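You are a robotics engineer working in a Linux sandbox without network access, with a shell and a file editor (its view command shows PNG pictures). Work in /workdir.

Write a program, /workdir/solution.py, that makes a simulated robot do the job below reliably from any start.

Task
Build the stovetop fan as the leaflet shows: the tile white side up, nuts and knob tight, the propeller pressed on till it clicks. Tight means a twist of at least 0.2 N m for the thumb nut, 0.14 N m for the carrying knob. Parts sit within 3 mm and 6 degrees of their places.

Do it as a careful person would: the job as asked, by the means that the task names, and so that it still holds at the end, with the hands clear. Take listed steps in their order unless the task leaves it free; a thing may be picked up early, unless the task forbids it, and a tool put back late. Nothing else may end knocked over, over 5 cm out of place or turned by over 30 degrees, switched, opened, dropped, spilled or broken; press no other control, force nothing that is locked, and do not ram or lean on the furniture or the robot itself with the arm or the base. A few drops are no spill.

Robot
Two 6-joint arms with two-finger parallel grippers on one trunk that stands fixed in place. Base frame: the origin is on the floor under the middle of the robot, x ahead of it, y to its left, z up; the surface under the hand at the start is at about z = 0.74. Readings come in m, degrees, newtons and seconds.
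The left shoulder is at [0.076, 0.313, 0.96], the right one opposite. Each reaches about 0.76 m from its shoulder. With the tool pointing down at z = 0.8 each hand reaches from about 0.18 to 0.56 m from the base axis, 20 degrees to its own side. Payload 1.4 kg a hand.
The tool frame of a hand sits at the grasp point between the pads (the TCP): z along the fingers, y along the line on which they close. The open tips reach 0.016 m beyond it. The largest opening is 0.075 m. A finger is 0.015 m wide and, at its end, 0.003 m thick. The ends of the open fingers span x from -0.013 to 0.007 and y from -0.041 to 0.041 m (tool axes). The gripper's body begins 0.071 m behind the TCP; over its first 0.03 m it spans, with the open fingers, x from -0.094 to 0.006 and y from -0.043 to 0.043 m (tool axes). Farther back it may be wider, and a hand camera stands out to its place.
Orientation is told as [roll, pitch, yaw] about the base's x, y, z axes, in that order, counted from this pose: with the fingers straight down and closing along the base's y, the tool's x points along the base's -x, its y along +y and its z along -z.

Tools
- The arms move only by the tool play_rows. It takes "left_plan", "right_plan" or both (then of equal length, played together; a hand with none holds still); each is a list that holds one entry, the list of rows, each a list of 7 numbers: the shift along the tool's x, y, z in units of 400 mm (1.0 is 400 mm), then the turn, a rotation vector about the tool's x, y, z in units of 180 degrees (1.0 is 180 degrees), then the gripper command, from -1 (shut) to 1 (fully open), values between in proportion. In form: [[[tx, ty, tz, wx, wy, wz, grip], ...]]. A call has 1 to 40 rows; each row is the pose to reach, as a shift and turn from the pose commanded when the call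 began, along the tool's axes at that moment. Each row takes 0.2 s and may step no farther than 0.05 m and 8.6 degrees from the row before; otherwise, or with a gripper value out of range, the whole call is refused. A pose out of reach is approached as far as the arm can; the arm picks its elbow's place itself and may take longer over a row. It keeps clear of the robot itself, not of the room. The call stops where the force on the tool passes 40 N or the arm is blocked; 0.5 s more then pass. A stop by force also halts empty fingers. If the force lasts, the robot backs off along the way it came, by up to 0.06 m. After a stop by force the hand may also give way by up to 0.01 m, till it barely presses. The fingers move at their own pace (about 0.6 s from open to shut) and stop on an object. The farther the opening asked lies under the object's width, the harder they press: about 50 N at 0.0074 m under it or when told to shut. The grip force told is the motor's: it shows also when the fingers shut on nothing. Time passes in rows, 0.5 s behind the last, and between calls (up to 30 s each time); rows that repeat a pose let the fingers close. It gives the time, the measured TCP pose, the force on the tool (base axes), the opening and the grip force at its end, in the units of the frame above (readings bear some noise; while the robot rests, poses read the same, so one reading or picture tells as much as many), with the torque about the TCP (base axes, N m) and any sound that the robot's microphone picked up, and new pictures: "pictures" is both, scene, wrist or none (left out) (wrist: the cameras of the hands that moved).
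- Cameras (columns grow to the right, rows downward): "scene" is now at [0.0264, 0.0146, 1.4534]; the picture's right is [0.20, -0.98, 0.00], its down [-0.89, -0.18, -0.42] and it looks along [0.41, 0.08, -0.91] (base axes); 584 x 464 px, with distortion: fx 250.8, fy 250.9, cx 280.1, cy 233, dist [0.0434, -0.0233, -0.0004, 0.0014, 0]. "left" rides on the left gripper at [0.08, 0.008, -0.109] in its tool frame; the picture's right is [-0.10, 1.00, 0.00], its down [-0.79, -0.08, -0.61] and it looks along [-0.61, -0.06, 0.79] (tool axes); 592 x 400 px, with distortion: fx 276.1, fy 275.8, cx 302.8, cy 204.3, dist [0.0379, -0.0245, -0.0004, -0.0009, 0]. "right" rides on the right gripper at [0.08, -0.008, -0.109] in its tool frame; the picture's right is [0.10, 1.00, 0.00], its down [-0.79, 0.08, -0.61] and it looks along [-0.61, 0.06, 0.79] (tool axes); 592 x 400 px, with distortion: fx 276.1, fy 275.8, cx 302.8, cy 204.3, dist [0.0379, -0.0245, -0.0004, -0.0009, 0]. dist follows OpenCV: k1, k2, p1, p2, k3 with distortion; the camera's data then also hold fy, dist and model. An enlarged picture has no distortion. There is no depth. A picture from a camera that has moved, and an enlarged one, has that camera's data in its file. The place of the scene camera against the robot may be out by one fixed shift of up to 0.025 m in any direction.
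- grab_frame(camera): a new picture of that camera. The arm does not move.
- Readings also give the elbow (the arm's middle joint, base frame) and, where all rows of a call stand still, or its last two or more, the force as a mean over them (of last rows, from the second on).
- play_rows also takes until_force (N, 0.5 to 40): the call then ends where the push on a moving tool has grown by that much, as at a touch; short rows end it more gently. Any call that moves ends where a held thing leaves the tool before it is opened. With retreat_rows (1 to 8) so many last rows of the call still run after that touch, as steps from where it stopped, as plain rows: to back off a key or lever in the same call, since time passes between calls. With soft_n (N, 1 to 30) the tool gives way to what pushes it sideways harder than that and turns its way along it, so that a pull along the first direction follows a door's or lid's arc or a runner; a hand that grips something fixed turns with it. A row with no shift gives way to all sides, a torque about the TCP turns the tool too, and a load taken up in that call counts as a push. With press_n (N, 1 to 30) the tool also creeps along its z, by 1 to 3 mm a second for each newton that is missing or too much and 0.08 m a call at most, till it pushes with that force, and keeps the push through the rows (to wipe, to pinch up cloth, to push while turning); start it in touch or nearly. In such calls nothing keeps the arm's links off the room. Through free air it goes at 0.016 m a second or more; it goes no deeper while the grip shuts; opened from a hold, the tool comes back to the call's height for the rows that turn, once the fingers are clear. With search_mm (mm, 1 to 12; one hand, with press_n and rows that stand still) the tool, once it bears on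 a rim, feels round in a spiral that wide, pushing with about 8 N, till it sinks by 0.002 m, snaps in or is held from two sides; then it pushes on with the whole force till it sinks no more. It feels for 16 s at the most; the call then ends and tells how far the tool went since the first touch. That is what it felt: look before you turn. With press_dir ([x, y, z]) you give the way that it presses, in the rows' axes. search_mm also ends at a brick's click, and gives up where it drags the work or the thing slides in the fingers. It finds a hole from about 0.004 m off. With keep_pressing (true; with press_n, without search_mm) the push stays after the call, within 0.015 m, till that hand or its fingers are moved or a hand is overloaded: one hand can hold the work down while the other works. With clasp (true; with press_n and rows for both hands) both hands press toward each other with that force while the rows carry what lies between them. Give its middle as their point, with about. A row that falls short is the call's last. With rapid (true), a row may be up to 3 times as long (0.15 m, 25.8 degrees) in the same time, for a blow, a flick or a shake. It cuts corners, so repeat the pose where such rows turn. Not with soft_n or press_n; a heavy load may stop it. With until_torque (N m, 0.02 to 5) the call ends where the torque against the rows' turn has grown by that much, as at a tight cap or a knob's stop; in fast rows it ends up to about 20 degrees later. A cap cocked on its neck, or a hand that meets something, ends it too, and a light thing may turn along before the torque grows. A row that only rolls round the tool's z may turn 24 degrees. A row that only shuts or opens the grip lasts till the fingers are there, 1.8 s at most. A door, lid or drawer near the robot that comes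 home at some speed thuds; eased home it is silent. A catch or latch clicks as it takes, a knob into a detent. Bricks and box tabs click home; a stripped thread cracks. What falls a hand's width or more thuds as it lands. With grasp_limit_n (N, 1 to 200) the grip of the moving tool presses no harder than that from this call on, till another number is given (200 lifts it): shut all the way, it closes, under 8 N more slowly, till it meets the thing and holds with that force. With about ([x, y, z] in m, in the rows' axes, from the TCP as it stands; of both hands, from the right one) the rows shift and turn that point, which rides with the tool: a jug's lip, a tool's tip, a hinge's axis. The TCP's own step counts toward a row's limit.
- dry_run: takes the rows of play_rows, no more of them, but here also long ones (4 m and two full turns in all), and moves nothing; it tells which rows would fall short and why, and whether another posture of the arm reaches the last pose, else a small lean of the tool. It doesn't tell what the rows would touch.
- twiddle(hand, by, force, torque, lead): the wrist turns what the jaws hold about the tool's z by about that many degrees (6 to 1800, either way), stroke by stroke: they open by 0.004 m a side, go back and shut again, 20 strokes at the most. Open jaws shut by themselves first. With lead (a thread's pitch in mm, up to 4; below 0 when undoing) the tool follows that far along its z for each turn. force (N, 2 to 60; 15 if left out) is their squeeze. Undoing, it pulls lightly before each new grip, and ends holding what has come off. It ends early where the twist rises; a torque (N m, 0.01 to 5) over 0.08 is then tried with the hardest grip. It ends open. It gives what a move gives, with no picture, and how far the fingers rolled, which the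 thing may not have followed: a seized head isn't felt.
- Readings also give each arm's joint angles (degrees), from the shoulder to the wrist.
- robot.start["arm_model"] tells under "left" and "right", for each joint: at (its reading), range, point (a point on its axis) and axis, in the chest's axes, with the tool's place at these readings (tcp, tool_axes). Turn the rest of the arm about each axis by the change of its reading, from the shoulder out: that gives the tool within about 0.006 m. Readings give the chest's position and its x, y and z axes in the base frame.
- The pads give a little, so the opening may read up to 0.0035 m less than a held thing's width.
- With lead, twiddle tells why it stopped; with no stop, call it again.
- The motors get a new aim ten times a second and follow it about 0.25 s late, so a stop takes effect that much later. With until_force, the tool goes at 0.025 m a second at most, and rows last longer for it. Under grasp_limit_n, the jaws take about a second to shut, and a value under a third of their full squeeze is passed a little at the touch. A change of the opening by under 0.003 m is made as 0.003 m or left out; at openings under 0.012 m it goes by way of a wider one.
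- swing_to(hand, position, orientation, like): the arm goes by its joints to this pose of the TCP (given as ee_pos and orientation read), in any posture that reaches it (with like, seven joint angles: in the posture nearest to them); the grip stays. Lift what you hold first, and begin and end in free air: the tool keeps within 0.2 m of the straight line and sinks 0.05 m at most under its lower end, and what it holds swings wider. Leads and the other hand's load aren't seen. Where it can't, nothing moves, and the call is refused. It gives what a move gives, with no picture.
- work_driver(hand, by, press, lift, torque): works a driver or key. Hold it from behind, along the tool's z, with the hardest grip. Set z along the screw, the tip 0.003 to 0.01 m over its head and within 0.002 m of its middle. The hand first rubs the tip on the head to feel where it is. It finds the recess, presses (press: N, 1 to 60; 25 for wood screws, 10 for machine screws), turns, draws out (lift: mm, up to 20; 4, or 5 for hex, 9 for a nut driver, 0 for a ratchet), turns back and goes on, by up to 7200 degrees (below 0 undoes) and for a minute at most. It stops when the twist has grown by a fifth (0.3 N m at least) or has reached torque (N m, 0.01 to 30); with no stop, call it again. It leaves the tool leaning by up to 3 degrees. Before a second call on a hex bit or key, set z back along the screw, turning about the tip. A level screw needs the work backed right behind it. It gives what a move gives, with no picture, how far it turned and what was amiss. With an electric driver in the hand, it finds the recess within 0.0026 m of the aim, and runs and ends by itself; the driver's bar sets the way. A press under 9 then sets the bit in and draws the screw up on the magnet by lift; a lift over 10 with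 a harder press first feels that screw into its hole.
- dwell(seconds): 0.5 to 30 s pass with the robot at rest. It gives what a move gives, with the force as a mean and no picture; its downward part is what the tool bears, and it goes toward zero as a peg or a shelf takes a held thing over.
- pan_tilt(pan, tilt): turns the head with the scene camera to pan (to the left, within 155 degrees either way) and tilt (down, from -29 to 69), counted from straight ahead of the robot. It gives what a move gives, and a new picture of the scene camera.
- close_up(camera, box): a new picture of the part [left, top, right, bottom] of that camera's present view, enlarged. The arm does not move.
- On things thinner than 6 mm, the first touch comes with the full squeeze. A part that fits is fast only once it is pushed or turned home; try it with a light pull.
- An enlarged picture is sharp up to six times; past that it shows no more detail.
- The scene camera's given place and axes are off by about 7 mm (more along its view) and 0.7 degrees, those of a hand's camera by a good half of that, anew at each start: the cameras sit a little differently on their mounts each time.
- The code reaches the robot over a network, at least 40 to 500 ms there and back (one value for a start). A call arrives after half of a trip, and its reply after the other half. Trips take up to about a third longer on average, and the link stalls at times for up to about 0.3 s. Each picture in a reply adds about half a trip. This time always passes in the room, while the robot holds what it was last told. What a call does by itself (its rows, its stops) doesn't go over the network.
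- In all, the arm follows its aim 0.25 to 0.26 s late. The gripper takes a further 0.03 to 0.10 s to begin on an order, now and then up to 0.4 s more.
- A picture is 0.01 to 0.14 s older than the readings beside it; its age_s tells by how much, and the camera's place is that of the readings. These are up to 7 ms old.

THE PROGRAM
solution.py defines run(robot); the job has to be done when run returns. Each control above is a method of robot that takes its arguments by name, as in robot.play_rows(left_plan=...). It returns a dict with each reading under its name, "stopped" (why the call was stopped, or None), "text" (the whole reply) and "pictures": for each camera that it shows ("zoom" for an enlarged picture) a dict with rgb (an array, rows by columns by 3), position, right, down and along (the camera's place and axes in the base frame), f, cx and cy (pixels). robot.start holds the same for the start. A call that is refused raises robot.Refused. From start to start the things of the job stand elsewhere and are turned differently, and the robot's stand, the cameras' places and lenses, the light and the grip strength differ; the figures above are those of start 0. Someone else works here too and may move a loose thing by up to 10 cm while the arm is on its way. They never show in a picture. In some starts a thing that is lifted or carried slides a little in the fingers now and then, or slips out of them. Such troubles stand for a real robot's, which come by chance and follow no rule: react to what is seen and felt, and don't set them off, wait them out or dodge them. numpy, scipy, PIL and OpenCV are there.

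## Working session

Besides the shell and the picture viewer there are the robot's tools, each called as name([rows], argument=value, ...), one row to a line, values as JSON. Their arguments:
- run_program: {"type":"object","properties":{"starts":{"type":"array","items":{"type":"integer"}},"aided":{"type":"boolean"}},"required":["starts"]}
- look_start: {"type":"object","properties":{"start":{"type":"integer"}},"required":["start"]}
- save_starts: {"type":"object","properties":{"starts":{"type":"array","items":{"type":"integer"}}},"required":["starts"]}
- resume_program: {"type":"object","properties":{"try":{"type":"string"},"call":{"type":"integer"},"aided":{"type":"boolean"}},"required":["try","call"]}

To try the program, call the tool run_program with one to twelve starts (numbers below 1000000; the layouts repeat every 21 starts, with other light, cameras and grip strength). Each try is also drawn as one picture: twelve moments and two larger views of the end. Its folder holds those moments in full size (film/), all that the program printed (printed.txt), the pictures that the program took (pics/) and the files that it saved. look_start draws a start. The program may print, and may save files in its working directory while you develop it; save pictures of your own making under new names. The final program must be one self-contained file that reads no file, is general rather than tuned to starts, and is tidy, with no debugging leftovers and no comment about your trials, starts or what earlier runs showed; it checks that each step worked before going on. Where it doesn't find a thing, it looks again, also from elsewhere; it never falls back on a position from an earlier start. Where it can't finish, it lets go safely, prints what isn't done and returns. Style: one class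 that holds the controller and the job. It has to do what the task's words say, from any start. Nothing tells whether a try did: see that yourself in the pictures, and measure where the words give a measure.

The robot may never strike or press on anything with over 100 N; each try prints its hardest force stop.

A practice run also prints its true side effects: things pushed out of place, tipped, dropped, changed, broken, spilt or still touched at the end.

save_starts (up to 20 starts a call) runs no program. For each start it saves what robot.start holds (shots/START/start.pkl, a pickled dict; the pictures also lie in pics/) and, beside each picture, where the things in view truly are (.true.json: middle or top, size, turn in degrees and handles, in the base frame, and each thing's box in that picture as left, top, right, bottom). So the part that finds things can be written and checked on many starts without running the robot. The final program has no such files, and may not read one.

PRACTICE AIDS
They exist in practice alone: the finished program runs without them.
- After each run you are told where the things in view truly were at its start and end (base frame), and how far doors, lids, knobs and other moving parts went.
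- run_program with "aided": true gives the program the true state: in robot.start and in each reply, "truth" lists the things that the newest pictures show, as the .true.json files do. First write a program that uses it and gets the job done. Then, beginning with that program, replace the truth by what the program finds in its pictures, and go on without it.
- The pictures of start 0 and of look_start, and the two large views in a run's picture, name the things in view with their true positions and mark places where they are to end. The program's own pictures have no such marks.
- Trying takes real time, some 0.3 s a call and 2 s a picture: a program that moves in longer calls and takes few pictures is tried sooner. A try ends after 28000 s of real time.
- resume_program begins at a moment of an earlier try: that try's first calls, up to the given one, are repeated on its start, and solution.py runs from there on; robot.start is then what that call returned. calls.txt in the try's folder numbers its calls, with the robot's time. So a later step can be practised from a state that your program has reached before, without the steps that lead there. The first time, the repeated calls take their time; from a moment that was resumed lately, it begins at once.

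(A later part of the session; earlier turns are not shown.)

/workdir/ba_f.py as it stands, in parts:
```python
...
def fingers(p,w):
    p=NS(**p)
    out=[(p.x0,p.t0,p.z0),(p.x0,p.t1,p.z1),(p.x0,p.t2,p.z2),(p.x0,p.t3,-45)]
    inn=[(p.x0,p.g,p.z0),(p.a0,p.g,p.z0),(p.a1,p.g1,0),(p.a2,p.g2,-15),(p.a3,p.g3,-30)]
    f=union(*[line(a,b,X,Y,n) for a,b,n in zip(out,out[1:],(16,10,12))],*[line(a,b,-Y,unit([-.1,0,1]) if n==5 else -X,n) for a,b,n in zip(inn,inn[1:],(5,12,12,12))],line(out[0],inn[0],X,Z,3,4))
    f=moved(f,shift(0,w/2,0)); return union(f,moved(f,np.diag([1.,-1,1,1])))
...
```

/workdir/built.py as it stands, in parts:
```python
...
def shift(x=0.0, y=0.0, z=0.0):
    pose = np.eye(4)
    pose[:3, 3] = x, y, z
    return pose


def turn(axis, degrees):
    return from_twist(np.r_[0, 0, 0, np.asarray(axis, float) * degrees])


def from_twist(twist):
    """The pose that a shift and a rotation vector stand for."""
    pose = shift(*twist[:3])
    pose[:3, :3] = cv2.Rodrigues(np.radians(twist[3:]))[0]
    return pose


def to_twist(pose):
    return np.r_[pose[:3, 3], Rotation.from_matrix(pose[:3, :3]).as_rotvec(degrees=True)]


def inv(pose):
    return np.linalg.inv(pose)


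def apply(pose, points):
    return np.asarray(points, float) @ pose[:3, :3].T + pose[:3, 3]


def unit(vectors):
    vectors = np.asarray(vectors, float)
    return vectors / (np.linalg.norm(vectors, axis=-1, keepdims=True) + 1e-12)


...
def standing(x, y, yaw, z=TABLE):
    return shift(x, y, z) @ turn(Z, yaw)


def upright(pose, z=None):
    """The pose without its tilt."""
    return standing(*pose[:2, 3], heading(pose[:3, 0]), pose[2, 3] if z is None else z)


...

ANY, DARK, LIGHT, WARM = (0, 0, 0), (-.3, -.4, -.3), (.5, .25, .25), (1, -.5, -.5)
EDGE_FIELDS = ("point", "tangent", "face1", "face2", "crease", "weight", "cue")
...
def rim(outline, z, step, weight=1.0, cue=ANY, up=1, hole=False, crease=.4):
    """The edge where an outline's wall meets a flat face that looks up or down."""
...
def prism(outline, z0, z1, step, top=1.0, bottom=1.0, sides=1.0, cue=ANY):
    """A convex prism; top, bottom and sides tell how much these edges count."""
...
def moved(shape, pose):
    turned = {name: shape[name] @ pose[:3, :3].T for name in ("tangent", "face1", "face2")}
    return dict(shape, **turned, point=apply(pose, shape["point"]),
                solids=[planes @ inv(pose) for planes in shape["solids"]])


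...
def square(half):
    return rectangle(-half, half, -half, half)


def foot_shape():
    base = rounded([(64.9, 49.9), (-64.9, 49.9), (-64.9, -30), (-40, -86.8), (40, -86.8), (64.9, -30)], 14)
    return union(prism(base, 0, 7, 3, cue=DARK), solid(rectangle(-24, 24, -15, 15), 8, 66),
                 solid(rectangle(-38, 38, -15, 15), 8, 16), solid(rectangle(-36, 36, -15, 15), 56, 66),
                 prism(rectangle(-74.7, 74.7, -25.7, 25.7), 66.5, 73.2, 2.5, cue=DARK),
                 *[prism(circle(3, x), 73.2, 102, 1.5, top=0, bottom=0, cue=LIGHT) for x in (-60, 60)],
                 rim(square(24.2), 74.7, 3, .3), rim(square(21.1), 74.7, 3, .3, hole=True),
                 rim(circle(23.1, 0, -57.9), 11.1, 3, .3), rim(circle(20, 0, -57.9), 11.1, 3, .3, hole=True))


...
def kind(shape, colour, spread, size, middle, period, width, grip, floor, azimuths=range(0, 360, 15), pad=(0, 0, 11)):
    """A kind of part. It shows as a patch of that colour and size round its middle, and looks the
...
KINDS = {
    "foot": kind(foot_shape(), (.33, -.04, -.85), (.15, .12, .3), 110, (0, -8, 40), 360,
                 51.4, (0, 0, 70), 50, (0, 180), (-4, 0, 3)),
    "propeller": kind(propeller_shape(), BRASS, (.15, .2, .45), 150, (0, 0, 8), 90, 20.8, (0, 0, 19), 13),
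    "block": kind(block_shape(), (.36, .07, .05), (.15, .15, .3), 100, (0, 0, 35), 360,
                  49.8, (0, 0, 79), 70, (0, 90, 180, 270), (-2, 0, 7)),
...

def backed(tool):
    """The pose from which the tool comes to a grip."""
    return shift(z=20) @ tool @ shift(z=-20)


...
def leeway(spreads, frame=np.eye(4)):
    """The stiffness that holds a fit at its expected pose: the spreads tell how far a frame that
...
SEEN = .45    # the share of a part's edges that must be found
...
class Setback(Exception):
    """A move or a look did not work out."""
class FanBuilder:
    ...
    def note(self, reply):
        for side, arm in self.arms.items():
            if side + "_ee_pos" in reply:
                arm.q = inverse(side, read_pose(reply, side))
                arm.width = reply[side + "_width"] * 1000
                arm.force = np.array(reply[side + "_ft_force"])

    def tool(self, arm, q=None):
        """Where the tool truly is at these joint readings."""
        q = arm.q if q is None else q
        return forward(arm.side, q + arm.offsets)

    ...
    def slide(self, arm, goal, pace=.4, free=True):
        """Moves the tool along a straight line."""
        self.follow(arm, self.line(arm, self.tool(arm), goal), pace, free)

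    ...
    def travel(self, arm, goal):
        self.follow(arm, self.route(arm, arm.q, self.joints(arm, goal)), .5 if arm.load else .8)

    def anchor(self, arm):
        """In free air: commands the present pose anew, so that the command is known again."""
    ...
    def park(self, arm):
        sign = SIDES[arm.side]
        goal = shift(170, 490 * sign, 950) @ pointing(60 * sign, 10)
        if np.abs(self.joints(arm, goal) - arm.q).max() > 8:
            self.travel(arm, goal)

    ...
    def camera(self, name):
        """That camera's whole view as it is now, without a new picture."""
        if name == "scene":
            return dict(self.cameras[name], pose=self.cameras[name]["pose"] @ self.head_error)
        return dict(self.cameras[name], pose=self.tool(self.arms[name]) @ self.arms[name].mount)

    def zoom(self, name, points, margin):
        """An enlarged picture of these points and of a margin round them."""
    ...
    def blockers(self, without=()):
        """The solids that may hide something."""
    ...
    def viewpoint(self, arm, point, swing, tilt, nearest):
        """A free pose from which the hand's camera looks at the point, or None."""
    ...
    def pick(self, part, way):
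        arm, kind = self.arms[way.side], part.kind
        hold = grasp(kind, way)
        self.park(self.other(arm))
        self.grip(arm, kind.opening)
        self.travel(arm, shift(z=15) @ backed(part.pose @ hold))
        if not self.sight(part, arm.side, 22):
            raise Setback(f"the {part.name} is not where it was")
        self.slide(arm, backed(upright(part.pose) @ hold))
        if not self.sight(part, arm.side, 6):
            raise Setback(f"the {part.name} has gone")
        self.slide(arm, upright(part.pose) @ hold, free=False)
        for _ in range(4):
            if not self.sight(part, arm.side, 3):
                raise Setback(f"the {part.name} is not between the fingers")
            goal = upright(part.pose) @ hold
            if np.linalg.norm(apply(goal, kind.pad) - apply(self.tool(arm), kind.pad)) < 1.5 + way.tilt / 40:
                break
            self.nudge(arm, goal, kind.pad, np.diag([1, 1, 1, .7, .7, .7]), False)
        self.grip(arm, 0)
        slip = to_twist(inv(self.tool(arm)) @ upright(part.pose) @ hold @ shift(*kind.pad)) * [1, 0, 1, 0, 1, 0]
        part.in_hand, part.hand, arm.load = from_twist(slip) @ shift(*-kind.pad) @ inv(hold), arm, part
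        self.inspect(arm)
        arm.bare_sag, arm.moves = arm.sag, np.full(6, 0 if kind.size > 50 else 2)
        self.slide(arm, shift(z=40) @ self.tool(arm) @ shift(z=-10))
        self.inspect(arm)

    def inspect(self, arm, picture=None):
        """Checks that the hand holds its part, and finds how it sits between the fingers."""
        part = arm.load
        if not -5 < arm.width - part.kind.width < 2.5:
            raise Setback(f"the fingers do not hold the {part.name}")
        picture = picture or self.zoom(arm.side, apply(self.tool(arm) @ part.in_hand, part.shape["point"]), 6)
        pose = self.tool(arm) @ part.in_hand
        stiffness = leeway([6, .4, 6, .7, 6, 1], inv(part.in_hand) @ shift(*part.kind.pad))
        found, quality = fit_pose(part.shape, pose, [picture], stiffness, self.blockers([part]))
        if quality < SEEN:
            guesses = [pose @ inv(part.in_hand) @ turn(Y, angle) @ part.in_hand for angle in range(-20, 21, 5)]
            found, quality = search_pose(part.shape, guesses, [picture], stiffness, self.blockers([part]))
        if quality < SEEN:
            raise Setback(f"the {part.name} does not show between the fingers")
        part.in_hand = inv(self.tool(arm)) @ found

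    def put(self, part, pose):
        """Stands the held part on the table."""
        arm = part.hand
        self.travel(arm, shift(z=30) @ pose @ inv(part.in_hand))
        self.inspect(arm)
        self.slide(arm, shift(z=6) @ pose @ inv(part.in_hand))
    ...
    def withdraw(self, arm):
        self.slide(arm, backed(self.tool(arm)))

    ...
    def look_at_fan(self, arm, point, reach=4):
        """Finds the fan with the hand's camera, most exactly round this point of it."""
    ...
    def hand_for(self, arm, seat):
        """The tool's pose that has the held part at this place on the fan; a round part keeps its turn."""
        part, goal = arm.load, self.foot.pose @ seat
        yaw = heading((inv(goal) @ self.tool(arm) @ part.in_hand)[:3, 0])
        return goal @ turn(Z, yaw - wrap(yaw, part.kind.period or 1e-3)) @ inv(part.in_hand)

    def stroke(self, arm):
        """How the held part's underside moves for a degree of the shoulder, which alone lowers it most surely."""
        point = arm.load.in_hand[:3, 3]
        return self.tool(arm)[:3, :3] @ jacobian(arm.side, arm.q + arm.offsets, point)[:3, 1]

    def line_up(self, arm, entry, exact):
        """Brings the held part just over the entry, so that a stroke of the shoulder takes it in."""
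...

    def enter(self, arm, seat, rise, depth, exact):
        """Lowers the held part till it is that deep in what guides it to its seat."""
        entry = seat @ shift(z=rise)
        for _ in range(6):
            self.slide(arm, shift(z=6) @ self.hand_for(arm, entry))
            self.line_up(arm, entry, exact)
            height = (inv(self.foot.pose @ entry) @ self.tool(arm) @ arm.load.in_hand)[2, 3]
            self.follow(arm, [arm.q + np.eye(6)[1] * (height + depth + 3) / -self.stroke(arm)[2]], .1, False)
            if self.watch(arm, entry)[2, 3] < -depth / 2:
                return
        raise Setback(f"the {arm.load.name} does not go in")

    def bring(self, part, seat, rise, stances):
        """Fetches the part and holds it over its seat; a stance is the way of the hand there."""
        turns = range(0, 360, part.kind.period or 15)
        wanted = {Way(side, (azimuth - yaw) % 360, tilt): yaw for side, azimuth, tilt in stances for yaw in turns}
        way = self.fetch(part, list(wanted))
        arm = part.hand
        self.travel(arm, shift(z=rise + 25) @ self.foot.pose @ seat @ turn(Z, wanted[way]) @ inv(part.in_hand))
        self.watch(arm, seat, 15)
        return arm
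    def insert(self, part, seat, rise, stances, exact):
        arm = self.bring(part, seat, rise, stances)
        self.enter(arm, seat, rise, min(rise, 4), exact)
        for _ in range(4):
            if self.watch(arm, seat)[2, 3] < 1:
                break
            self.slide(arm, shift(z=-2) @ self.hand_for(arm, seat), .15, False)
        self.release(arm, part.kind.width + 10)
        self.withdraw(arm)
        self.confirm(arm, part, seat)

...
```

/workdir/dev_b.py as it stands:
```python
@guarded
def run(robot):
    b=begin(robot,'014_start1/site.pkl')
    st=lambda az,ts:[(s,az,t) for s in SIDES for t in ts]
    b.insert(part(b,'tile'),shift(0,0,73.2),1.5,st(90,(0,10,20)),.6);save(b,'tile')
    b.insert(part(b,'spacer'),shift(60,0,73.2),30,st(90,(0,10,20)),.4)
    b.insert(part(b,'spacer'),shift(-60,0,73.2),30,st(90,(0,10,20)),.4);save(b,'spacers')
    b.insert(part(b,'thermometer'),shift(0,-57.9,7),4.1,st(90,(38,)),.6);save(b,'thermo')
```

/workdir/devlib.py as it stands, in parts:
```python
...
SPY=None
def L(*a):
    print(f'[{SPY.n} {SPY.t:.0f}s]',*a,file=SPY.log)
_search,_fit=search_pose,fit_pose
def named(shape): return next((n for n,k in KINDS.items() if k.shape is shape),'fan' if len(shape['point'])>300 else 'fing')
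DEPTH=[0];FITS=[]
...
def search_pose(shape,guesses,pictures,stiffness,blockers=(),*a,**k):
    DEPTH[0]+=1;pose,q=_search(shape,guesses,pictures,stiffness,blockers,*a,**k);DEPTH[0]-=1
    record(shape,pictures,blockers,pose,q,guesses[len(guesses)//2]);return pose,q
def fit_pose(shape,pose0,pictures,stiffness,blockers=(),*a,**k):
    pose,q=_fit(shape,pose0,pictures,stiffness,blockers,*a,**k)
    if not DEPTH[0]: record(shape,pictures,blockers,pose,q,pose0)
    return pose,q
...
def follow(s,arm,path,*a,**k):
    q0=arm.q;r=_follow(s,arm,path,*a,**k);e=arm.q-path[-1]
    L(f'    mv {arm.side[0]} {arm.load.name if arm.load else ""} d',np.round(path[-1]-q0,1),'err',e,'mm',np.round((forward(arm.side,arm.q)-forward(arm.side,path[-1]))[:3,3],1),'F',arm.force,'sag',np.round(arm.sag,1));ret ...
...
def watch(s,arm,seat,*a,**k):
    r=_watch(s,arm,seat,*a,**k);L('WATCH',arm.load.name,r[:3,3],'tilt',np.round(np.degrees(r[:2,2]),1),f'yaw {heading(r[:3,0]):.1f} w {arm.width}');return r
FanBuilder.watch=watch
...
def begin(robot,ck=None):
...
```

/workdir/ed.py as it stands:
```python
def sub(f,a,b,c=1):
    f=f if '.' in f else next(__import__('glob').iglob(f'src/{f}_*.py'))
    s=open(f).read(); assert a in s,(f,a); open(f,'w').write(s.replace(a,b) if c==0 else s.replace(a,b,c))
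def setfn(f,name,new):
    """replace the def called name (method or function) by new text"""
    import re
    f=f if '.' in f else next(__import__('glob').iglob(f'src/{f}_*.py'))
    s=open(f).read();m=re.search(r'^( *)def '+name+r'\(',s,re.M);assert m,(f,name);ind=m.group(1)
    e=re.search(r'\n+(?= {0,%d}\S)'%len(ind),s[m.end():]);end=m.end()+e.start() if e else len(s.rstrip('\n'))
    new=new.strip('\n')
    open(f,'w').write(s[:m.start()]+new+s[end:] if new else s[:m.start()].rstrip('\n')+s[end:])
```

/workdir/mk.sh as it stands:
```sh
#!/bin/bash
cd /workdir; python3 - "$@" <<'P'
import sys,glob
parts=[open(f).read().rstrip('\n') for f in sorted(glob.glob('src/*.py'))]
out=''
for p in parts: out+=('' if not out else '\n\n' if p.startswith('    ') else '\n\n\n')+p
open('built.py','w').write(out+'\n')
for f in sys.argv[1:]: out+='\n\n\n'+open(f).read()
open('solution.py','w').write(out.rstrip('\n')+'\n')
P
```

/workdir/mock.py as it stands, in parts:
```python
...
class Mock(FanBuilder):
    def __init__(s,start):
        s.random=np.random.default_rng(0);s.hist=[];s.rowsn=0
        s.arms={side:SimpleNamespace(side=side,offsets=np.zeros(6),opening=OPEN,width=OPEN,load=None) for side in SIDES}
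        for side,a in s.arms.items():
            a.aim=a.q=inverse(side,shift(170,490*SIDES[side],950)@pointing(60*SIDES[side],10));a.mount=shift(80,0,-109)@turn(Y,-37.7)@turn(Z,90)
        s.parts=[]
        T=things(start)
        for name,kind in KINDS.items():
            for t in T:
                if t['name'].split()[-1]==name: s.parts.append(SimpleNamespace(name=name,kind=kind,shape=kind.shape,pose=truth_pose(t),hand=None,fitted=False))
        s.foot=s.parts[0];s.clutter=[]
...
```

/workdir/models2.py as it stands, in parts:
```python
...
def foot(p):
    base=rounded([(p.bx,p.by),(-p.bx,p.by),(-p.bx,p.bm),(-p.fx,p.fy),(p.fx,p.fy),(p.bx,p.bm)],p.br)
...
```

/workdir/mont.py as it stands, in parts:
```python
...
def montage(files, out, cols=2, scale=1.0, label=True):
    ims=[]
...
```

View /workdir/tmp/m.png

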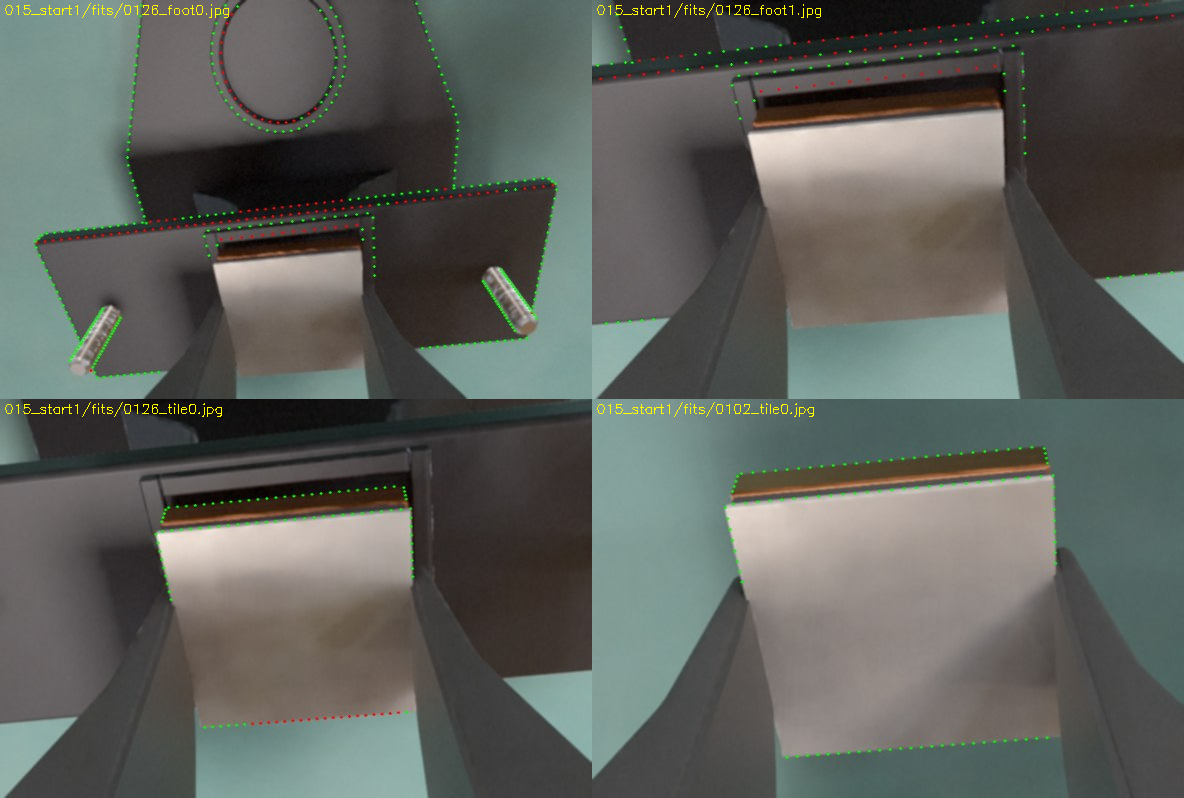

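```bash
cd /workdir && cat > fl.py <<'E'
import pickle
exec(open('built.py').read());exec(open('devlib.py').read().split('class Spy')[0])
def load(run,n=None,name=None):
    F=[f for f in pickle.load(open(f'runs/{run}/fits.pkl','rb')) if (n is None or f['n']==n) and (name is None or f['name']==name)]
    for f in F:
        for p in f['pics']:
            if p['image'].ndim<3: p['image']=cv2.imdecode(p['image'],1).astype(np.float32)
    return F
def show(p,g=.55,box=None,k=2):
    a=(255*(np.clip(p['image'][:,:,::-1],0,255)/255.)**g).astype(np.uint8)
    if box: a=a[box[1]:box[3],box[0]:box[2]]
    return cv2.resize(a,None,fx=k,fy=k,interpolation=cv2.INTER_CUBIC)
E
python3 - <<'E'
exec(open('/workdir/fl.py').read())
from mont import montage
a=load('015_start1',105,'foot')[0];b=load('015_start1',168,'foot')[0]
montage([show(a['pics'][1],box=(100,0,560,200),k=2.4),show(b['pics'][1],box=(100,0,560,200),k=2.4)],'tmp/m.png',1)
E
cat models2.py | head -80; cat ba2.py | head -70
```

```text
from built import *
from types import SimpleNamespace as NS
exec('def draw'+open('/workdir/models_cal.py').read().split('def draw')[1].split('def truth_pose')[0])
PAR={
'foot':dict(L=74.7,W=25.7,H=73.2,Hb=66.5,bx=64.8,by=49.9,bm=-30.2,fx=40,fy=-86.8,br=14,bh=7.3,sx=60,sr=3,sh=102,fo=24.2,fi=21.1,fh=1.5,ry=-57.8,ro=23.1,ri=20,rh=11.1),
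'block':dict(L=75,W=25.9,H=6.3,hx=60,hr=3.6,fx=23.9,fy=25.9,ft=2.3,fh=87.8,bx=23.8,by=8.9,bh=91.5,sr=2.85,sh=100,px=23.3,pi=15.8,py=32.7,pb=36.1,pf=39.4,pt=69,pl=29.5),
'tile':dict(a=20,h=10,h0=9,b=20,h1=6),
'spacer':dict(r=10.96,h=9.19,ri=3.44),
'thermometer':dict(r=19,h=13,rd=17,hd=15),
'nut':dict(r=13.2,h=14,ri=3.1,h0=4,h1=13.2),
'knob':dict(r=15,h0=13,h1=26,rn=9),
'motor':dict(fx=19,ft=2,fh=15,bx=15,by=12,bz=15,bc=14,br=2.5,sr=2,sl=43,cr=5,cl=28),
'propeller':dict(r=10.5,h=25.3,rt=5,ht=30.5,z=8,pitch=18,c0=5.6,c1=11,c2=16.7,c3=19.4,c4=18.1,c5=15.5,c6=11.5,c7=6,R=80,th=1),
}
def foot(p):
    base=rounded([(p.bx,p.by),(-p.bx,p.by),(-p.bx,p.bm),(-p.fx,p.fy),(p.fx,p.fy),(p.bx,p.bm)],p.br)
    return union(prism(base,0,p.bh,3,cue=DARK),solid(rectangle(-24,24,-15,15),8,66),solid(rectangle(-38,38,-15,15),8,16),solid(rectangle(-36,36,-15,15),56,66),
        prism(rectangle(-p.L,p.L,-p.W,p.W),p.Hb,p.H,2.5,cue=DARK),
        *[prism(circle(p.sr,x),p.H,p.sh,1.5,top=0,bottom=0,cue=LIGHT) for x in(-p.sx,p.sx)],
        rim(square(p.fo),p.H+p.fh,3,.3),rim(square(p.fi),p.H+p.fh,3,.3,hole=True),
        rim(circle(p.ro,0,p.ry),p.rh,3,.3),rim(circle(p.ri,0,p.ry),p.rh,3,.3,hole=True))
def block(p):
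    xs=np.linspace(-p.fx+p.ft/2,p.fx-p.ft/2,7)
    return union(prism(rectangle(-p.L,p.L,-p.W,p.W),0,p.H,2.5,bottom=.3,sides=.3),*[rim(circle(p.hr,x),p.H,1.2,hole=True) for x in(-p.hx,p.hx)],
      prism(rectangle(-p.fx,p.fx,-p.fy,p.fy),p.H,p.fh-.3,3,top=0,bottom=0,sides=.4),
      *[rim(rectangle(x-p.ft/2,x+p.ft/2,-p.fy,p.fy),p.fh,3,.5) for x in xs],
      prism(rectangle(-p.bx,p.bx,-p.by,p.by),p.fh,p.bh,2,bottom=0,sides=0),
      prism(circle(p.sr),p.bh,p.sh,1.5,top=0,bottom=0),
      *[prism(rectangle(a,b,-p.py,-p.pl),p.pf,p.pt,2,bottom=0,cue=DARK) for a,b in((-p.px,-p.pi),(p.pi,p.px))],
      prism(rectangle(-p.px,p.px,-p.py,-p.fy),p.pb,p.pf,2,cue=DARK))
def tile(p):
    return union(prism(square(p.a),p.h0,p.h,1.5,bottom=0,sides=0,cue=LIGHT),prism(square(p.b),0,p.h1,1.5,top=0,cue=WARM))
def spacer(p):
    return union(prism(circle(p.r),0,p.h,.9,cue=WARM),rim(circle(p.ri),p.h,.9,hole=True))
def thermometer(p):
    return union(prism(circle(p.r),0,p.h,1.5,top=0,cue=WARM),rim(circle(p.rd),p.hd,1.2,2.5,cue=LIGHT))
def nut(p):
    return union(prism(circle(p.r),p.h0,p.h1,1,cue=WARM),rim(circle(p.ri),p.h,.7,hole=True))
def knob(p):
    return union(prism(circle(p.rn),0,p.h0,1,top=0,cue=WARM),prism(circle(p.r),p.h0,p.h1,1,cue=WARM))
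def motor(p):
    F=shift(0,0,15)@turn(X,90)
    return union(prism(rectangle(-p.fx,p.fx,-p.ft,0),15-p.fh,15+p.fh,1.2,top=.6,bottom=0,sides=.15),moved(rounded_box([p.bx,p.by,p.bz],p.br,1.2,WARM),shift(0,-p.bc,15)),
      moved(union(prism(circle(p.sr),p.cl,p.sl,1,bottom=0,sides=.5,top=.3),rim(circle(p.cr),p.cl,1,.5)),F))
def propeller(p):
    side=np.c_[[10,25,40,52,64,74,78,p.R],[p.c0,p.c1,p.c2,p.c3,p.c4,p.c5,p.c6,p.c7]]
    blade=moved(prism(np.r_[side*[1,-1],side[::-1]],-p.th/2,p.th/2,3,sides=0,cue=WARM),shift(z=p.z)@turn(X,p.pitch))
    blade['crease']=blade['crease']*0
    return union(*[moved(blade,turn(Z,a)) for a in (0,90,180,270)],prism(circle(p.r),0,p.h,1,top=0,bottom=.3,cue=DARK),rim(circle(p.r),p.h,1,cue=DARK,crease=0),rim(circle(p.rt),p.ht,1,.5,cue=DARK,crease=0))
FUN=dict(foot=foot,block=block,tile=tile,spacer=spacer,thermometer=thermometer,nut=nut,knob=knob,motor=motor,propeller=propeller)
def build(n,par=None): return FUN[n](NS(**(par or PAR[n])))
from models2 import *; import pickle,time,sys; from mont import montage
np.set_printoptions(precision=2,suppress=True,linewidth=200)
def ba(name,views,fixed=(),spreads=(1,1,.6,.4,.3,.2,.15,.15),sig=1.5,par=None):
    par=dict(par or PAR[name]);keys=[k for k in par if k not in fixed];K=len(keys);p0=np.array([par[k] for k in keys],float)
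    for sp in spreads:
      for rep in range(2):
        s=build(name,par);dP=[]
        for k in keys:
            s2=build(name,{**par,k:par[k]+1e-5}); dP.append((s2['point']-s['point'])/1e-5 if len(s2['point'])==len(s['point']) else 0*s['point'])
        dP=np.clip(np.array(dP),-3,3);N=K+6*len(views);A=np.zeros((N,N));b=np.zeros(N)
        sg=np.array([5 if k=='pitch' else sig for k in keys]);A[:K,:K]=np.diag(1/sg**2);b[:K]=(p0-[par[k] for k in keys])/sg**2
        for i,v in enumerate(views):
            ix=np.r_[np.arange(K),K+6*i+np.arange(6)];v['q']=[]
            pr=1/np.array(v.get('prior',[20,20,1.5,.5,.5,10]))**2;P=v['pose'];E=standing(P[0,3],P[1,3],heading(P[:3,0]))
            A[ix[K:],ix[K:]]+=pr;b[ix[K:]]+=pr*to_twist(inv(P)@E)*('prior' not in v)
            for pic in v['pics']:
                e=visible_edges(s,v['pose'],pic,v.get('blockers',()))
                if len(e['index'])<6: v['q'].append(0);continue
                e['spread']=np.hypot(.6,sp*e['scale']);e['offset'],e['merit']=edge_candidates(pic,e,2+2.2*e['spread'].max())
                gap,tr=match_edges(e,e['pixel'],e['spread']);J=edge_jacobian(pic,v['pose'],e)
                J=np.c_[np.einsum('knc,nc->nk',dP[:,e['index']],J[:,:3]),J];w=tr*e['weight']/e['spread']**2*.3
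                A[np.ix_(ix,ix)]+=J.T@(J*w[:,None]);b[ix]+=J.T@(gap*w);v['q'].append(tr@e['weight']/e['weight'].sum())
        x=np.linalg.solve(A,b)
        for k,d in zip(keys,x): par[k]+=d
        for i,v in enumerate(views): v['pose']=v['pose']@from_twist(x[K+6*i:K+6*i+6])
    sd=np.sqrt(np.diag(np.linalg.inv(A)))[:K]
    print(f"'{name}':dict("+','.join(f'{k}={par[k]:.2f}' for k in par)+'),'); print('   sd>0.1:',[k for k,d in zip(keys,sd) if d>.1],'q',np.percentile([v['q'][0] for v in views],[0,10,50,100]),'z',np.mean([v['pose'][2,3] for v in views]).round(2),np.std([v['pose'][2,3] for v in views]).round(2))
    return par
if __name__=='__main__':
    V=pickle.load(open('tmp/V2.pkl','rb'));ims=[]
    for name in sys.argv[1:]:
        vs=[v for v in V if v['name']==name];s=build(name)
        for v in vs:
            v['pics']=[dict(p,image=p['image'].astype(np.float32)) for p in v['pics']]
            G=[v['truth']@turn(Z,g) for g in ((-3,0,3) if name in('foot','block','motor','tile') else (0,) if name!='propeller' else range(0,90,6))]
            v['pose'],v['q0']=search_pose(s,G,v['pics'],[20,20,2,.7,.7,5],v['blockers'],reach=22,tries=6)
            v['pics']=[{k:a for k,a in p.items() if isinstance(k,str)} for p in v['pics']]
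        if 0: print([(v['run'][14:16],*(v['pose']-v['truth'])[:3,3].round(0).astype(int).tolist(),round(float(v['q0']),2)) for v in vs[::2]])
        vs=[v for v in vs if v['q0']>(.4 if name!='propeller' else .25)];par=ba(name,vs,dict(foot=['L'],block=['L'],motor=['ft'],propeller=['th'],nut=['h']).get(name,[]));s=build(name,par)
        if name=='spacer': print([(v['run'][14:16],*(v['pose']-v['truth'])[:3,3].round(0).astype(int).tolist()) for v in vs[::2]])
        for v in vs[1::len(vs)//3][:3]: ims.append(draw(v['pics'][0],s,v['pose'],v['blockers']))
    montage(ims[::3]+ims[1::3],'tmp/m.png',len(ims)//3,.85 if len(ims)<10 else .64)
```

View /workdir/tmp/m.png

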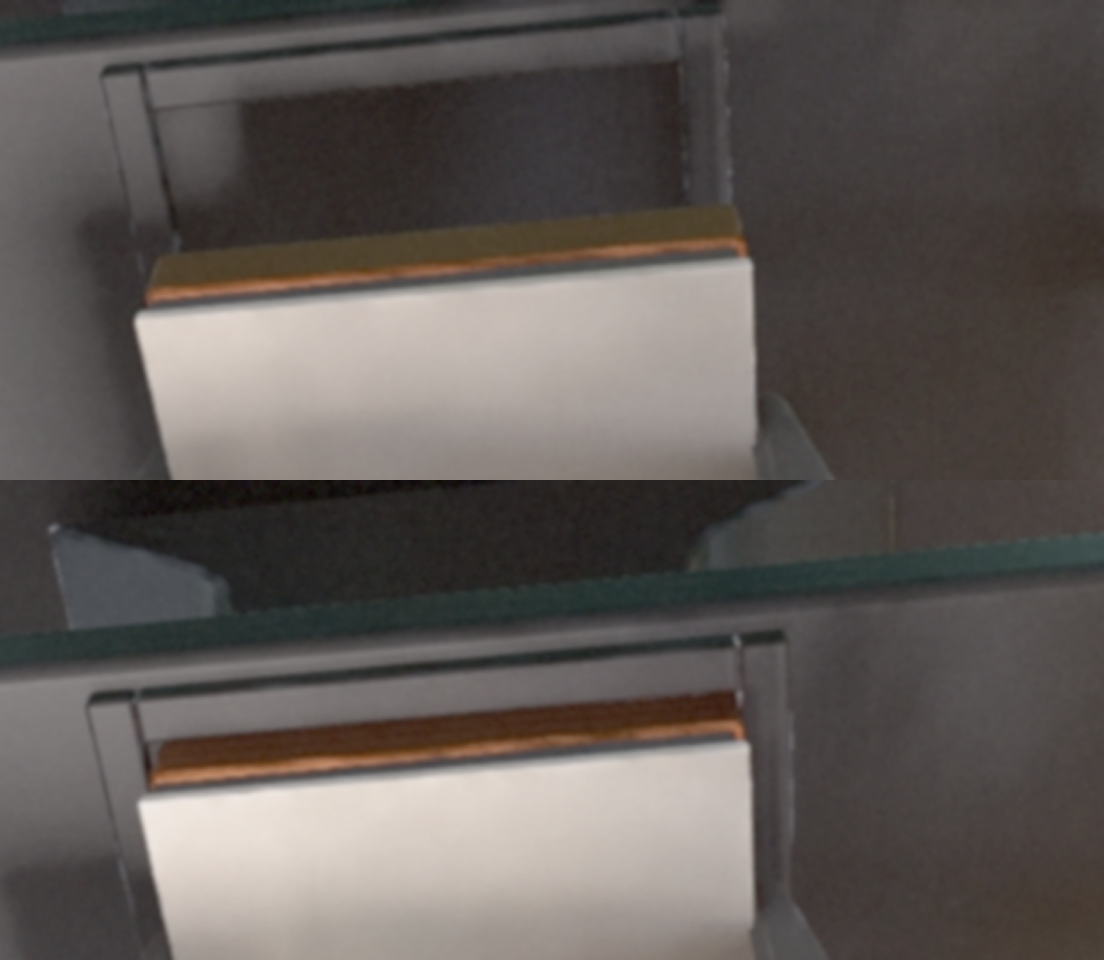

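```bash
cd /workdir && python3 - <<'E'
from ed import *
sub('b','ANY, DARK, LIGHT, WARM = (0, 0, 0), (-.3, -.4, -.3), (.5, .25, .25), (1, -.5, -.5)','ANY, DARK, LIGHT, WARM = (0, 0, 0), (-.3, -.4, -.3), (1, -.3, -.3), (1, -.5, -.5)')
sub('c','rim(square(24.2), 74.7, 3, .3), rim(square(21.1), 74.7, 3, .3, hole=True)','prism(square(24), 73.2, 75.4, 3, .3, .3, 0), rim(square(21), 75.4, 3, .3, hole=True)')
sub('c','prism(square(24), 73.2, 75.4, 3, .3, .3, 0)','rim(square(24), 75.4, 3, .3), rim(square(24), 73.2, 3, .3, up=-1)')
setfn('m','inspect','''
    def inspect(self, arm, picture=None):
        """Checks that the hand holds its part, and finds how it sits between the fingers."""
        part = arm.load
        if not -5 < arm.width - part.kind.width < 2.5:
            raise Setback(f"the fingers do not hold the {part.name}")
        picture = picture or self.zoom(arm.side, apply(self.tool(arm) @ part.in_hand, part.shape["point"]), 6)
        pad = self.tool(arm) @ shift(*part.kind.pad)
        pose, expected = self.tool(arm) @ part.in_hand, self.tool(arm) @ centred(part.in_hand, part.hold)
        known = ([picture], leeway([4, .4, 4, .7, 4, 1], inv(pose) @ pad), self.blockers([part]))
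        found, quality = fit_pose(part.shape, pose, *known, 1, expected)
        if quality < part.clarity - .1:
            guesses = [pad @ turn(Y, angle) @ inv(pad) @ pose for angle in range(-20, 21, 5)]
            other, merit = max(fit_pose(part.shape, pose, *known, 3, expected), search_pose(part.shape, guesses, *known),
                               key=lambda fit: fit[1])
            if merit > quality + .04:
                found, quality = other, merit
        if quality < SEEN:
            raise Setback(f"the {part.name} does not show between the fingers")
        part.in_hand, part.clarity = inv(self.tool(arm)) @ found, quality
''')
sub('m','''        slip = to_twist(inv(self.tool(arm)) @ upright(part.pose) @ hold @ shift(*kind.pad)) * [1, 0, 1, 0, 1, 0]
        part.in_hand, part.hand, arm.load = from_twist(slip) @ shift(*-kind.pad) @ inv(hold), arm, part
''','''        part.in_hand, part.hold = centred(inv(self.tool(arm)) @ upright(part.pose), hold), hold
        part.hand, part.clarity, arm.load = arm, .8, part
''')
sub('c','def backed(','''def centred(in_hand, hold):
    """A part's pose in the hand once the pads have drawn it to their middle and square to them."""
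    return from_twist(to_twist(in_hand @ hold) * [1, 0, 1, 0, 1, 0]) @ inv(hold)


def backed(''')
setfn('n','enter','''
    def enter(self, arm, seat, rise, depth, exact):
        """Lowers the held part till it is that deep in what guides it to its seat. One camera tells
        distance poorly, so after a miss the height of the touch corrects it, and the aim is varied."""
        entry, part = seat @ shift(z=rise), arm.load
        for aside in (0, 0, 1, -1, 0, 2, -2, 0):
            sight = inv(self.foot.pose)[:3, :3] @ self.camera(arm.side)["pose"][:3, 2]
            aim = shift(*unit(sight * [1, 1, 0]) * aside * 2 * exact) @ entry
            self.slide(arm, shift(z=6) @ self.hand_for(arm, aim))
            self.line_up(arm, aim, exact)
            height = (inv(self.foot.pose @ entry) @ self.tool(arm) @ part.in_hand)[2, 3]
            self.follow(arm, [arm.q + np.eye(6)[1] * (height + depth + 4) / -self.stroke(arm)[2]], .1, False)
            height = self.watch(arm, entry)[2, 3]
            if height < -.6 * depth:
                return
            farther = np.clip(-height * sight[2] / (sight[2] ** 2 + .15), -2, 2)
            part.shape = moved(part.shape, np.diag([1 + farther / 140] * 3 + [1]))
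            part.in_hand = shift(*arm.mount[:3, 2] * farther) @ part.in_hand
        raise Setback(f"the {part.name} does not go in")
''')
sub('n','min(rise, 4), exact','min(rise, 5), exact')
sub('mock.py','load=None)','load=None,sag=np.zeros(6),moves=np.full(6,2))')
sub('dev_b.py','73.2),1.5','73.2),2.4')
sub('devlib.py','''def named(shape): return next((n for n,k in KINDS.items() if k.shape is shape),''','''def named(shape): return next((n for n,k in KINDS.items() if len(k.shape['point'])==len(shape['point']) and len(k.shape['solids'])==len(shape['solids'])),''')
E
./mk.sh devlib.py dev_b.py; cat > lg <<'E'
#!/bin/bash
# lg RUN : log without fits and moves
grep -v "  fit\|  mv\|^    \|^  File" /workdir/runs/$1*/log.txt | cut -c1-${2:-170}
E
chmod +x lg; sed -i 's/ w {arm.width}/ w {arm.width:.1f} q {arm.load.clarity:.2f}/' devlib.py; ./mk.sh devlib.py dev_b.py
```

```text
(no output)
```

resume_program(try="014_start1", call=91)

```text
start 1: the program ran to its end; ended at 272 s after 104 calls; force stops 0; side effects: fan tile is still touched; picture: runs/016_start1/film.png
truly, at the start (base frame, m): fan foot middle [0.314, -0.025, 0.791], turned -60.0 degrees; round thermometer middle [0.57, -0.135, 0.747], turned -151.0 degrees; thermo tile middle [0.479, 0.093, 0.745], turned -38.0 degrees; finned block middle [0.587, 0.217, 0.79], turned -105.0 degrees; fan motor middle [0.453, -0.207, 0.755], turned -101.0 degrees; insulating spacer middle [0.545, 0.029, 0.745], turned 3.0 degrees; insulating spacer middle [0.477, 0.157, 0.745], turned 69.0 degrees; thumb nut middle [0.508, -0.279, 0.747], turned -176.0 degrees; thumb nut middle [0.381, -0.318, 0.747], turned 40.0 degrees; carrying knob middle [0.672, -0.027, 0.754], turned -23.0 degrees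; propeller middle [0.539, -0.455, 0.755], turned 47.0 degrees
truly, at the end (base frame, m): fan foot middle [0.287, 0.01, 0.791], turned -89.0 degrees; round thermometer middle [0.57, -0.135, 0.747], turned -151.0 degrees; thermo tile middle [0.305, 0.01, 0.821], turned 0.0 degrees; finned block middle [0.587, 0.217, 0.79], turned -105.0 degrees; fan motor middle [0.453, -0.207, 0.755], turned -101.0 degrees; insulating spacer middle [0.477, 0.157, 0.745], turned 69.0 degrees; thumb nut middle [0.508, -0.279, 0.747], turned -176.0 degrees; thumb nut middle [0.381, -0.318, 0.747], turned 40.0 degrees; carrying knob middle [0.672, -0.027, 0.754], turned -23.0 degrees; propeller middle [0.539, -0.455, 0.755], turned 47.0 degrees
EXC Setback('the tile does not go in')
```

```bash
cd /workdir && ./lg 016
```

```text
[105 186s] WATCH tile [-1.62  2.28 28.14] tilt [0.4 0.1] yaw -180.0 w 39.3 q 0.85
[108 190s] WATCH tile [1.73 1.62 5.76] tilt [ 0.2 -0.1] yaw -179.7 w 39.3 q 0.86
[111 193s] WATCH tile [0.65 0.46 1.57] tilt [0.5 0.4] yaw -179.7 w 39.3 q 0.86
[114 196s] WATCH tile [ 0.53 -0.37  2.1 ] tilt [0.3 0.2] yaw -180.0 w 39.3 q 0.86
[117 198s] WATCH tile [0.66 1.1  3.65] tilt [ 0.5 -0.3] yaw -179.3 w 39.3 q 0.86
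[120 202s] WATCH tile [-0.43  0.23 -0.8 ] tilt [ 1. -0.] yaw -179.2 w 39.3 q 0.86
[123 204s] WATCH tile [ 0.33 -1.    4.11] tilt [ 0.4 -0.1] yaw 179.9 w 39.3 q 0.86
[126 207s] WATCH tile [1.52 1.56 3.71] tilt [ 0.2 -0.7] yaw 179.8 w 39.3 q 0.86
[129 210s] WATCH tile [1.18 1.5  3.86] tilt [ 0.2 -0.6] yaw 179.1 w 39.3 q 0.86
[132 213s] WATCH tile [0.34 1.86 0.47] tilt [ 0.4 -0.4] yaw 179.1 w 39.3 q 0.84
[135 215s] WATCH tile [1.7  2.08 3.66] tilt [ 0.1 -0.1] yaw -179.8 w 39.3 q 0.86
[138 218s] WATCH tile [1.09 1.84 3.77] tilt [-0.1 -0.1] yaw 179.1 w 39.3 q 0.86
[141 221s] WATCH tile [1.59 1.48 3.95] tilt [ 0.  -0.1] yaw -179.8 w 39.3 q 0.86
[144 224s] WATCH tile [ 0.18 -1.54  0.19] tilt [ 0.8 -0.8] yaw -179.4 w 39.3 q 0.84
[147 226s] WATCH tile [1.8  2.31 6.71] tilt [-0.3  1.4] yaw 179.7 w 39.3 q 0.85
[150 229s] WATCH tile [0.43 3.48 6.11] tilt [0.4 0.7] yaw 179.5 w 39.3 q 0.85
[153 232s] WATCH tile [1.89 2.21 6.49] tilt [0.1 1.1] yaw 179.7 w 39.3 q 0.86
[156 235s] WATCH tile [-0.27  0.2  -1.15] tilt [0.8 2. ] yaw 179.7 w 39.3 q 0.86
[159 238s] WATCH tile [-0.83 -0.78  6.65] tilt [-0.1  0.3] yaw -179.8 w 39.3 q 0.86
[162 240s] WATCH tile [0.64 0.65 6.38] tilt [-0.3 -0. ] yaw -179.7 w 39.3 q 0.86
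[165 243s] WATCH tile [0.94 0.96 6.38] tilt [-0.4 -0.1] yaw -179.8 w 39.3 q 0.86
[168 246s] WATCH tile [1.78 1.81 6.28] tilt [-0.5 -0.3] yaw -179.7 w 39.3 q 0.85
[171 249s] WATCH tile [0.5  2.74 0.93] tilt [-0.1  0.1] yaw -179.8 w 39.3 q 0.85
[174 252s] WATCH tile [-2.07  0.67  0.9 ] tilt [0.2 0.4] yaw -179.8 w 39.3 q 0.84
[177 254s] WATCH tile [-0.69  0.24  1.73] tilt [-0.2  0.6] yaw 180.0 w 39.3 q 0.86
[180 257s] WATCH tile [0.34 0.33 2.  ] tilt [-0.1  0.6] yaw -178.7 w 39.3 q 0.85
[183 260s] WATCH tile [-0.35 -3.31  0.79] tilt [ 0.2 -0.8] yaw -178.8 w 39.3 q 0.80
[186 263s] WATCH tile [3.56 0.77 7.29] tilt [-0.4  0.9] yaw 179.8 w 39.3 q 0.85
[189 266s] WATCH tile [2.3  1.9  7.02] tilt [-0.1  0.5] yaw 179.5 w 39.3 q 0.85
[192 268s] WATCH tile [1.5  1.49 5.29] tilt [0.1 0.7] yaw 179.1 w 39.3 q 0.86
[195 272s] WATCH tile [-0.26 -0.61 -1.08] tilt [ 0.7 -0.3] yaw 179.0 w 39.3 q 0.84
[195 272s] Traceback (most recent call last):
<run_path>.Setback: the tile does not go in
```

```bash
cd /workdir && sed -n '1,/^\[103/p' runs/016_start1/log.txt | cut -c1-190;  python3 - <<'E'
exec(open('/workdir/fl.py').read())
from mont import montage
b=pickle.load(open('runs/014_start1/site.pkl','rb'));m=b['arms']['left'].mount
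for f in load('016_start1',None,'tile')[:12]:
    tool=f['pics'][0]['pose']@inv(m);print(f['n'],apply(inv(f['pose'])@tool,[[7,0,16],[-4.3,0,16]]).ravel())
a=load('016_start1',120,'tile')[0];b=load('016_start1',195,'tile')[0]
montage([show(a['pics'][0],box=(100,30,560,230),k=2.4),show(b['pics'][0],box=(100,30,560,230),k=2.4)],'tmp/m.png',1)
E
```

```text
[93 169s]     mv l  d [-26.4  25.4 -38.5  10.8  -0.3  25.1] err [-0.15  0.33 -0.37  0.39 -0.03 -0.67] mm [ 0.2  1.8 -0.9] F [-0.9  0.5  0.1] sag [ 0.   0.1 -0.1  0.1  0.   0. ]
[94 169s]   fit tile q=0.90 at [469.1   83.56 738.55] yaw 51.4 tilt 0.4 d [ 1.89 -0.03 -3.24 -0.33 -0.26 -0.18]
[95 171s]     mv l  d [-0.   0.7  2.5 -3.6  0.1  0.3] err [ 0.   -0.62  1.02 -0.57  0.08  0.27] mm [-0.7  0.4  0.7] F [-3.   1.5 -0.6] sag [ 0.  -0.   0.1 -0.   0.   0. ]
[96 171s]   fit tile q=0.89 at [468.27  83.76 738.12] yaw 51.4 tilt 0.8 d [-0.36  0.78 -0.42 -0.42 -0.18  0.02]
[97 174s]     mv l  d [-0.   3.4  2.8 -6.1 -0.1 -0.2] err [-0.02 -0.01  0.03  0.21  0.05 -0.17] mm [-0.7  0.8  0.1] F [-3.4  1.9 -1. ] sag [ 0.  -0.   0.1 -0.   0.   0. ]
[98 174s]   fit tile q=0.89 at [467.52  84.1  738.  ] yaw 51.4 tilt 1.1 d [-0.21  0.8  -0.11 -0.34  0.01  0.04]
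[100 176s]   fit tile q=0.87 at [467.61  84.17 738.08] yaw 51.3 tilt 1.1 d [-0.02 -0.29 -0.22 -1.1  -0.12 -0.04]
[101 179s]     mv l tile d [-0.  -3.6 -4.5  8.1  0.  -0. ] err [ 0.    0.54  2.33 -1.01  0.04 -0.06] mm [ -7.4   4.2 -13.5] F [ 0.5 -0.1 -2.2] sag [ 0.   0.1  0.9 -0.3  0.   0. ]
[102 179s]   fit tile q=0.87 at [459.38  88.55 775.06] yaw 51.3 tilt 0.6 d [ 0.01 -0.09 -0.13 -0.08  0.    0.05]
[103 186s]     mv l tile d [ 17.7 -28.9  36.5  -9.2  -1.   56.6] err [-0.14  0.25 -0.29  0.17  0.17 -0.08] mm [ 1.4  0.7 -0.5] F [-1.7  0.6 -0.6] sag [ 0.   0.2  0.8 -0.3  0.   0. ]
94 [-0.28  7.96 60.58 -0.34 -3.34 60.45]
96 [ 0.11  6.58 44.12  0.16 -4.72 44.  ]
98 [ 0.29  7.52  3.81  0.26 -3.77  3.55]
100 [ 0.02  7.42  3.77  0.03 -3.88  3.51]
102 [ 0.01  7.5   3.91  0.01 -3.8   3.64]
105 [ 0.03  7.34  3.7   0.04 -3.96  3.5 ]
108 [-0.02  7.3   3.64 -0.03 -4.    3.44]
111 [-0.02  7.29  3.58 -0.03 -4.01  3.39]
114 [ 0.08  8.12  5.05  0.07 -3.18  4.85]
117 [ 0.07  8.14  5.08  0.07 -3.16  4.88]
120 [ 0.1   8.23  5.17  0.08 -3.07  4.94]
123 [ 0.04  7.67  4.28  0.03 -3.63  4.06]
```

View /workdir/tmp/m.png

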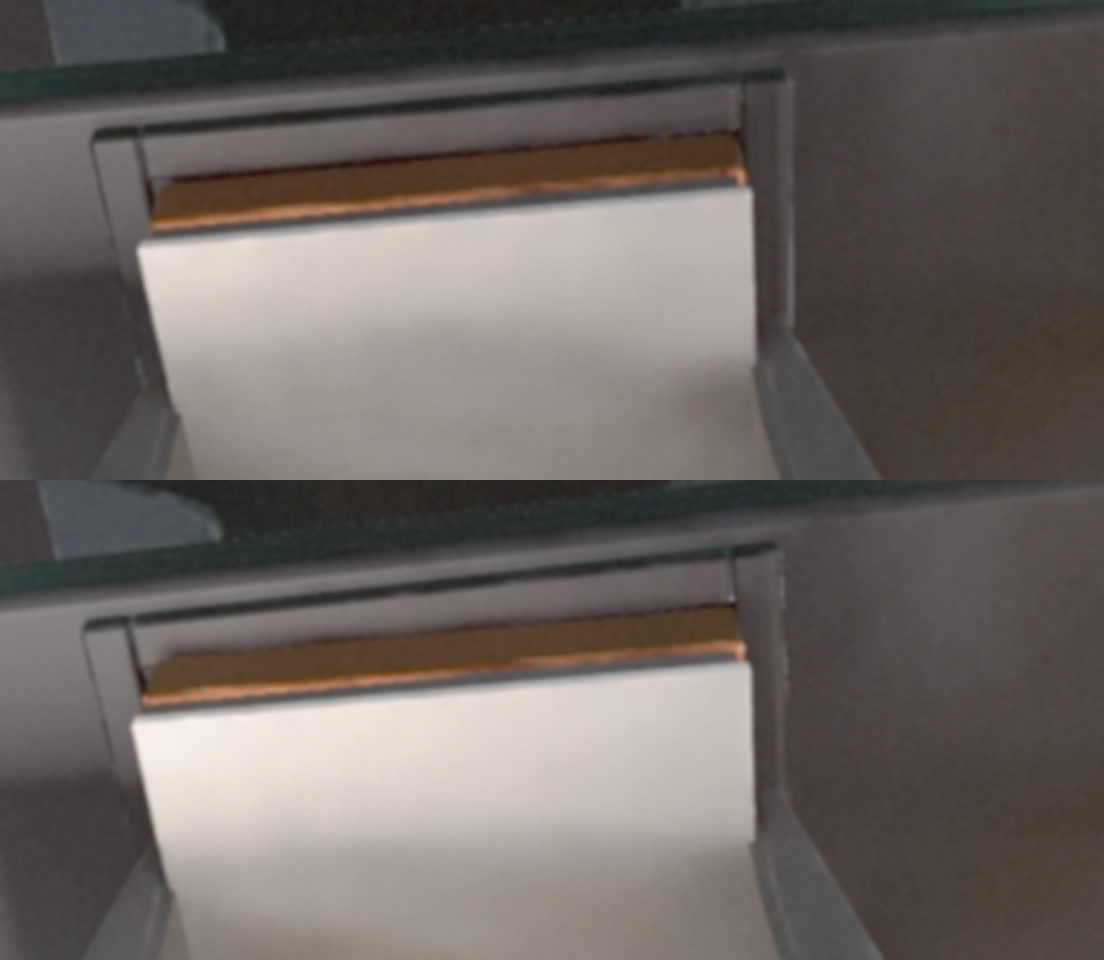

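```bash
cd /workdir && cat > dev_c.py <<'E'
@guarded
def run(robot):
    b=begin(robot,'014_start1/site.pkl');SPY.n=120
    r=robot.play_rows(left_plan=[[[0,0,0,0,0,0,.4]]]);b.note(r)
    a=b.arms['left'];a.aim=a.q;a.opening=52;b.anchor(a)
    t=part(b,'tile');t.pose=b.foot.pose@standing(0,0,0,73.2)
    b.withdraw(a)
    for arm in b.arms.values():
        for sw,ti in ((0,0),(-35,35),(35,35)):
            p=b.viewpoint(arm,apply(b.foot.pose,(0,0,73)),sw,ti,200)
            if p is None: continue
            b.travel(arm,p);b.look_at_fan(arm,(0,0,73),15)
            pic=b.zoom(arm.side,apply(b.foot.pose,[(0,0,76)]),30)
            P,q=fit_pose(t.shape,b.foot.pose@standing(0,0,0,73.2),[pic],leeway([3,3,3,3,3,3]),b.blockers([t]));L('tile',to_twist(inv(b.foot.pose)@P))
        b.park(arm)
E
./mk.sh devlib.py dev_c.py
```

```text
(no output)
```

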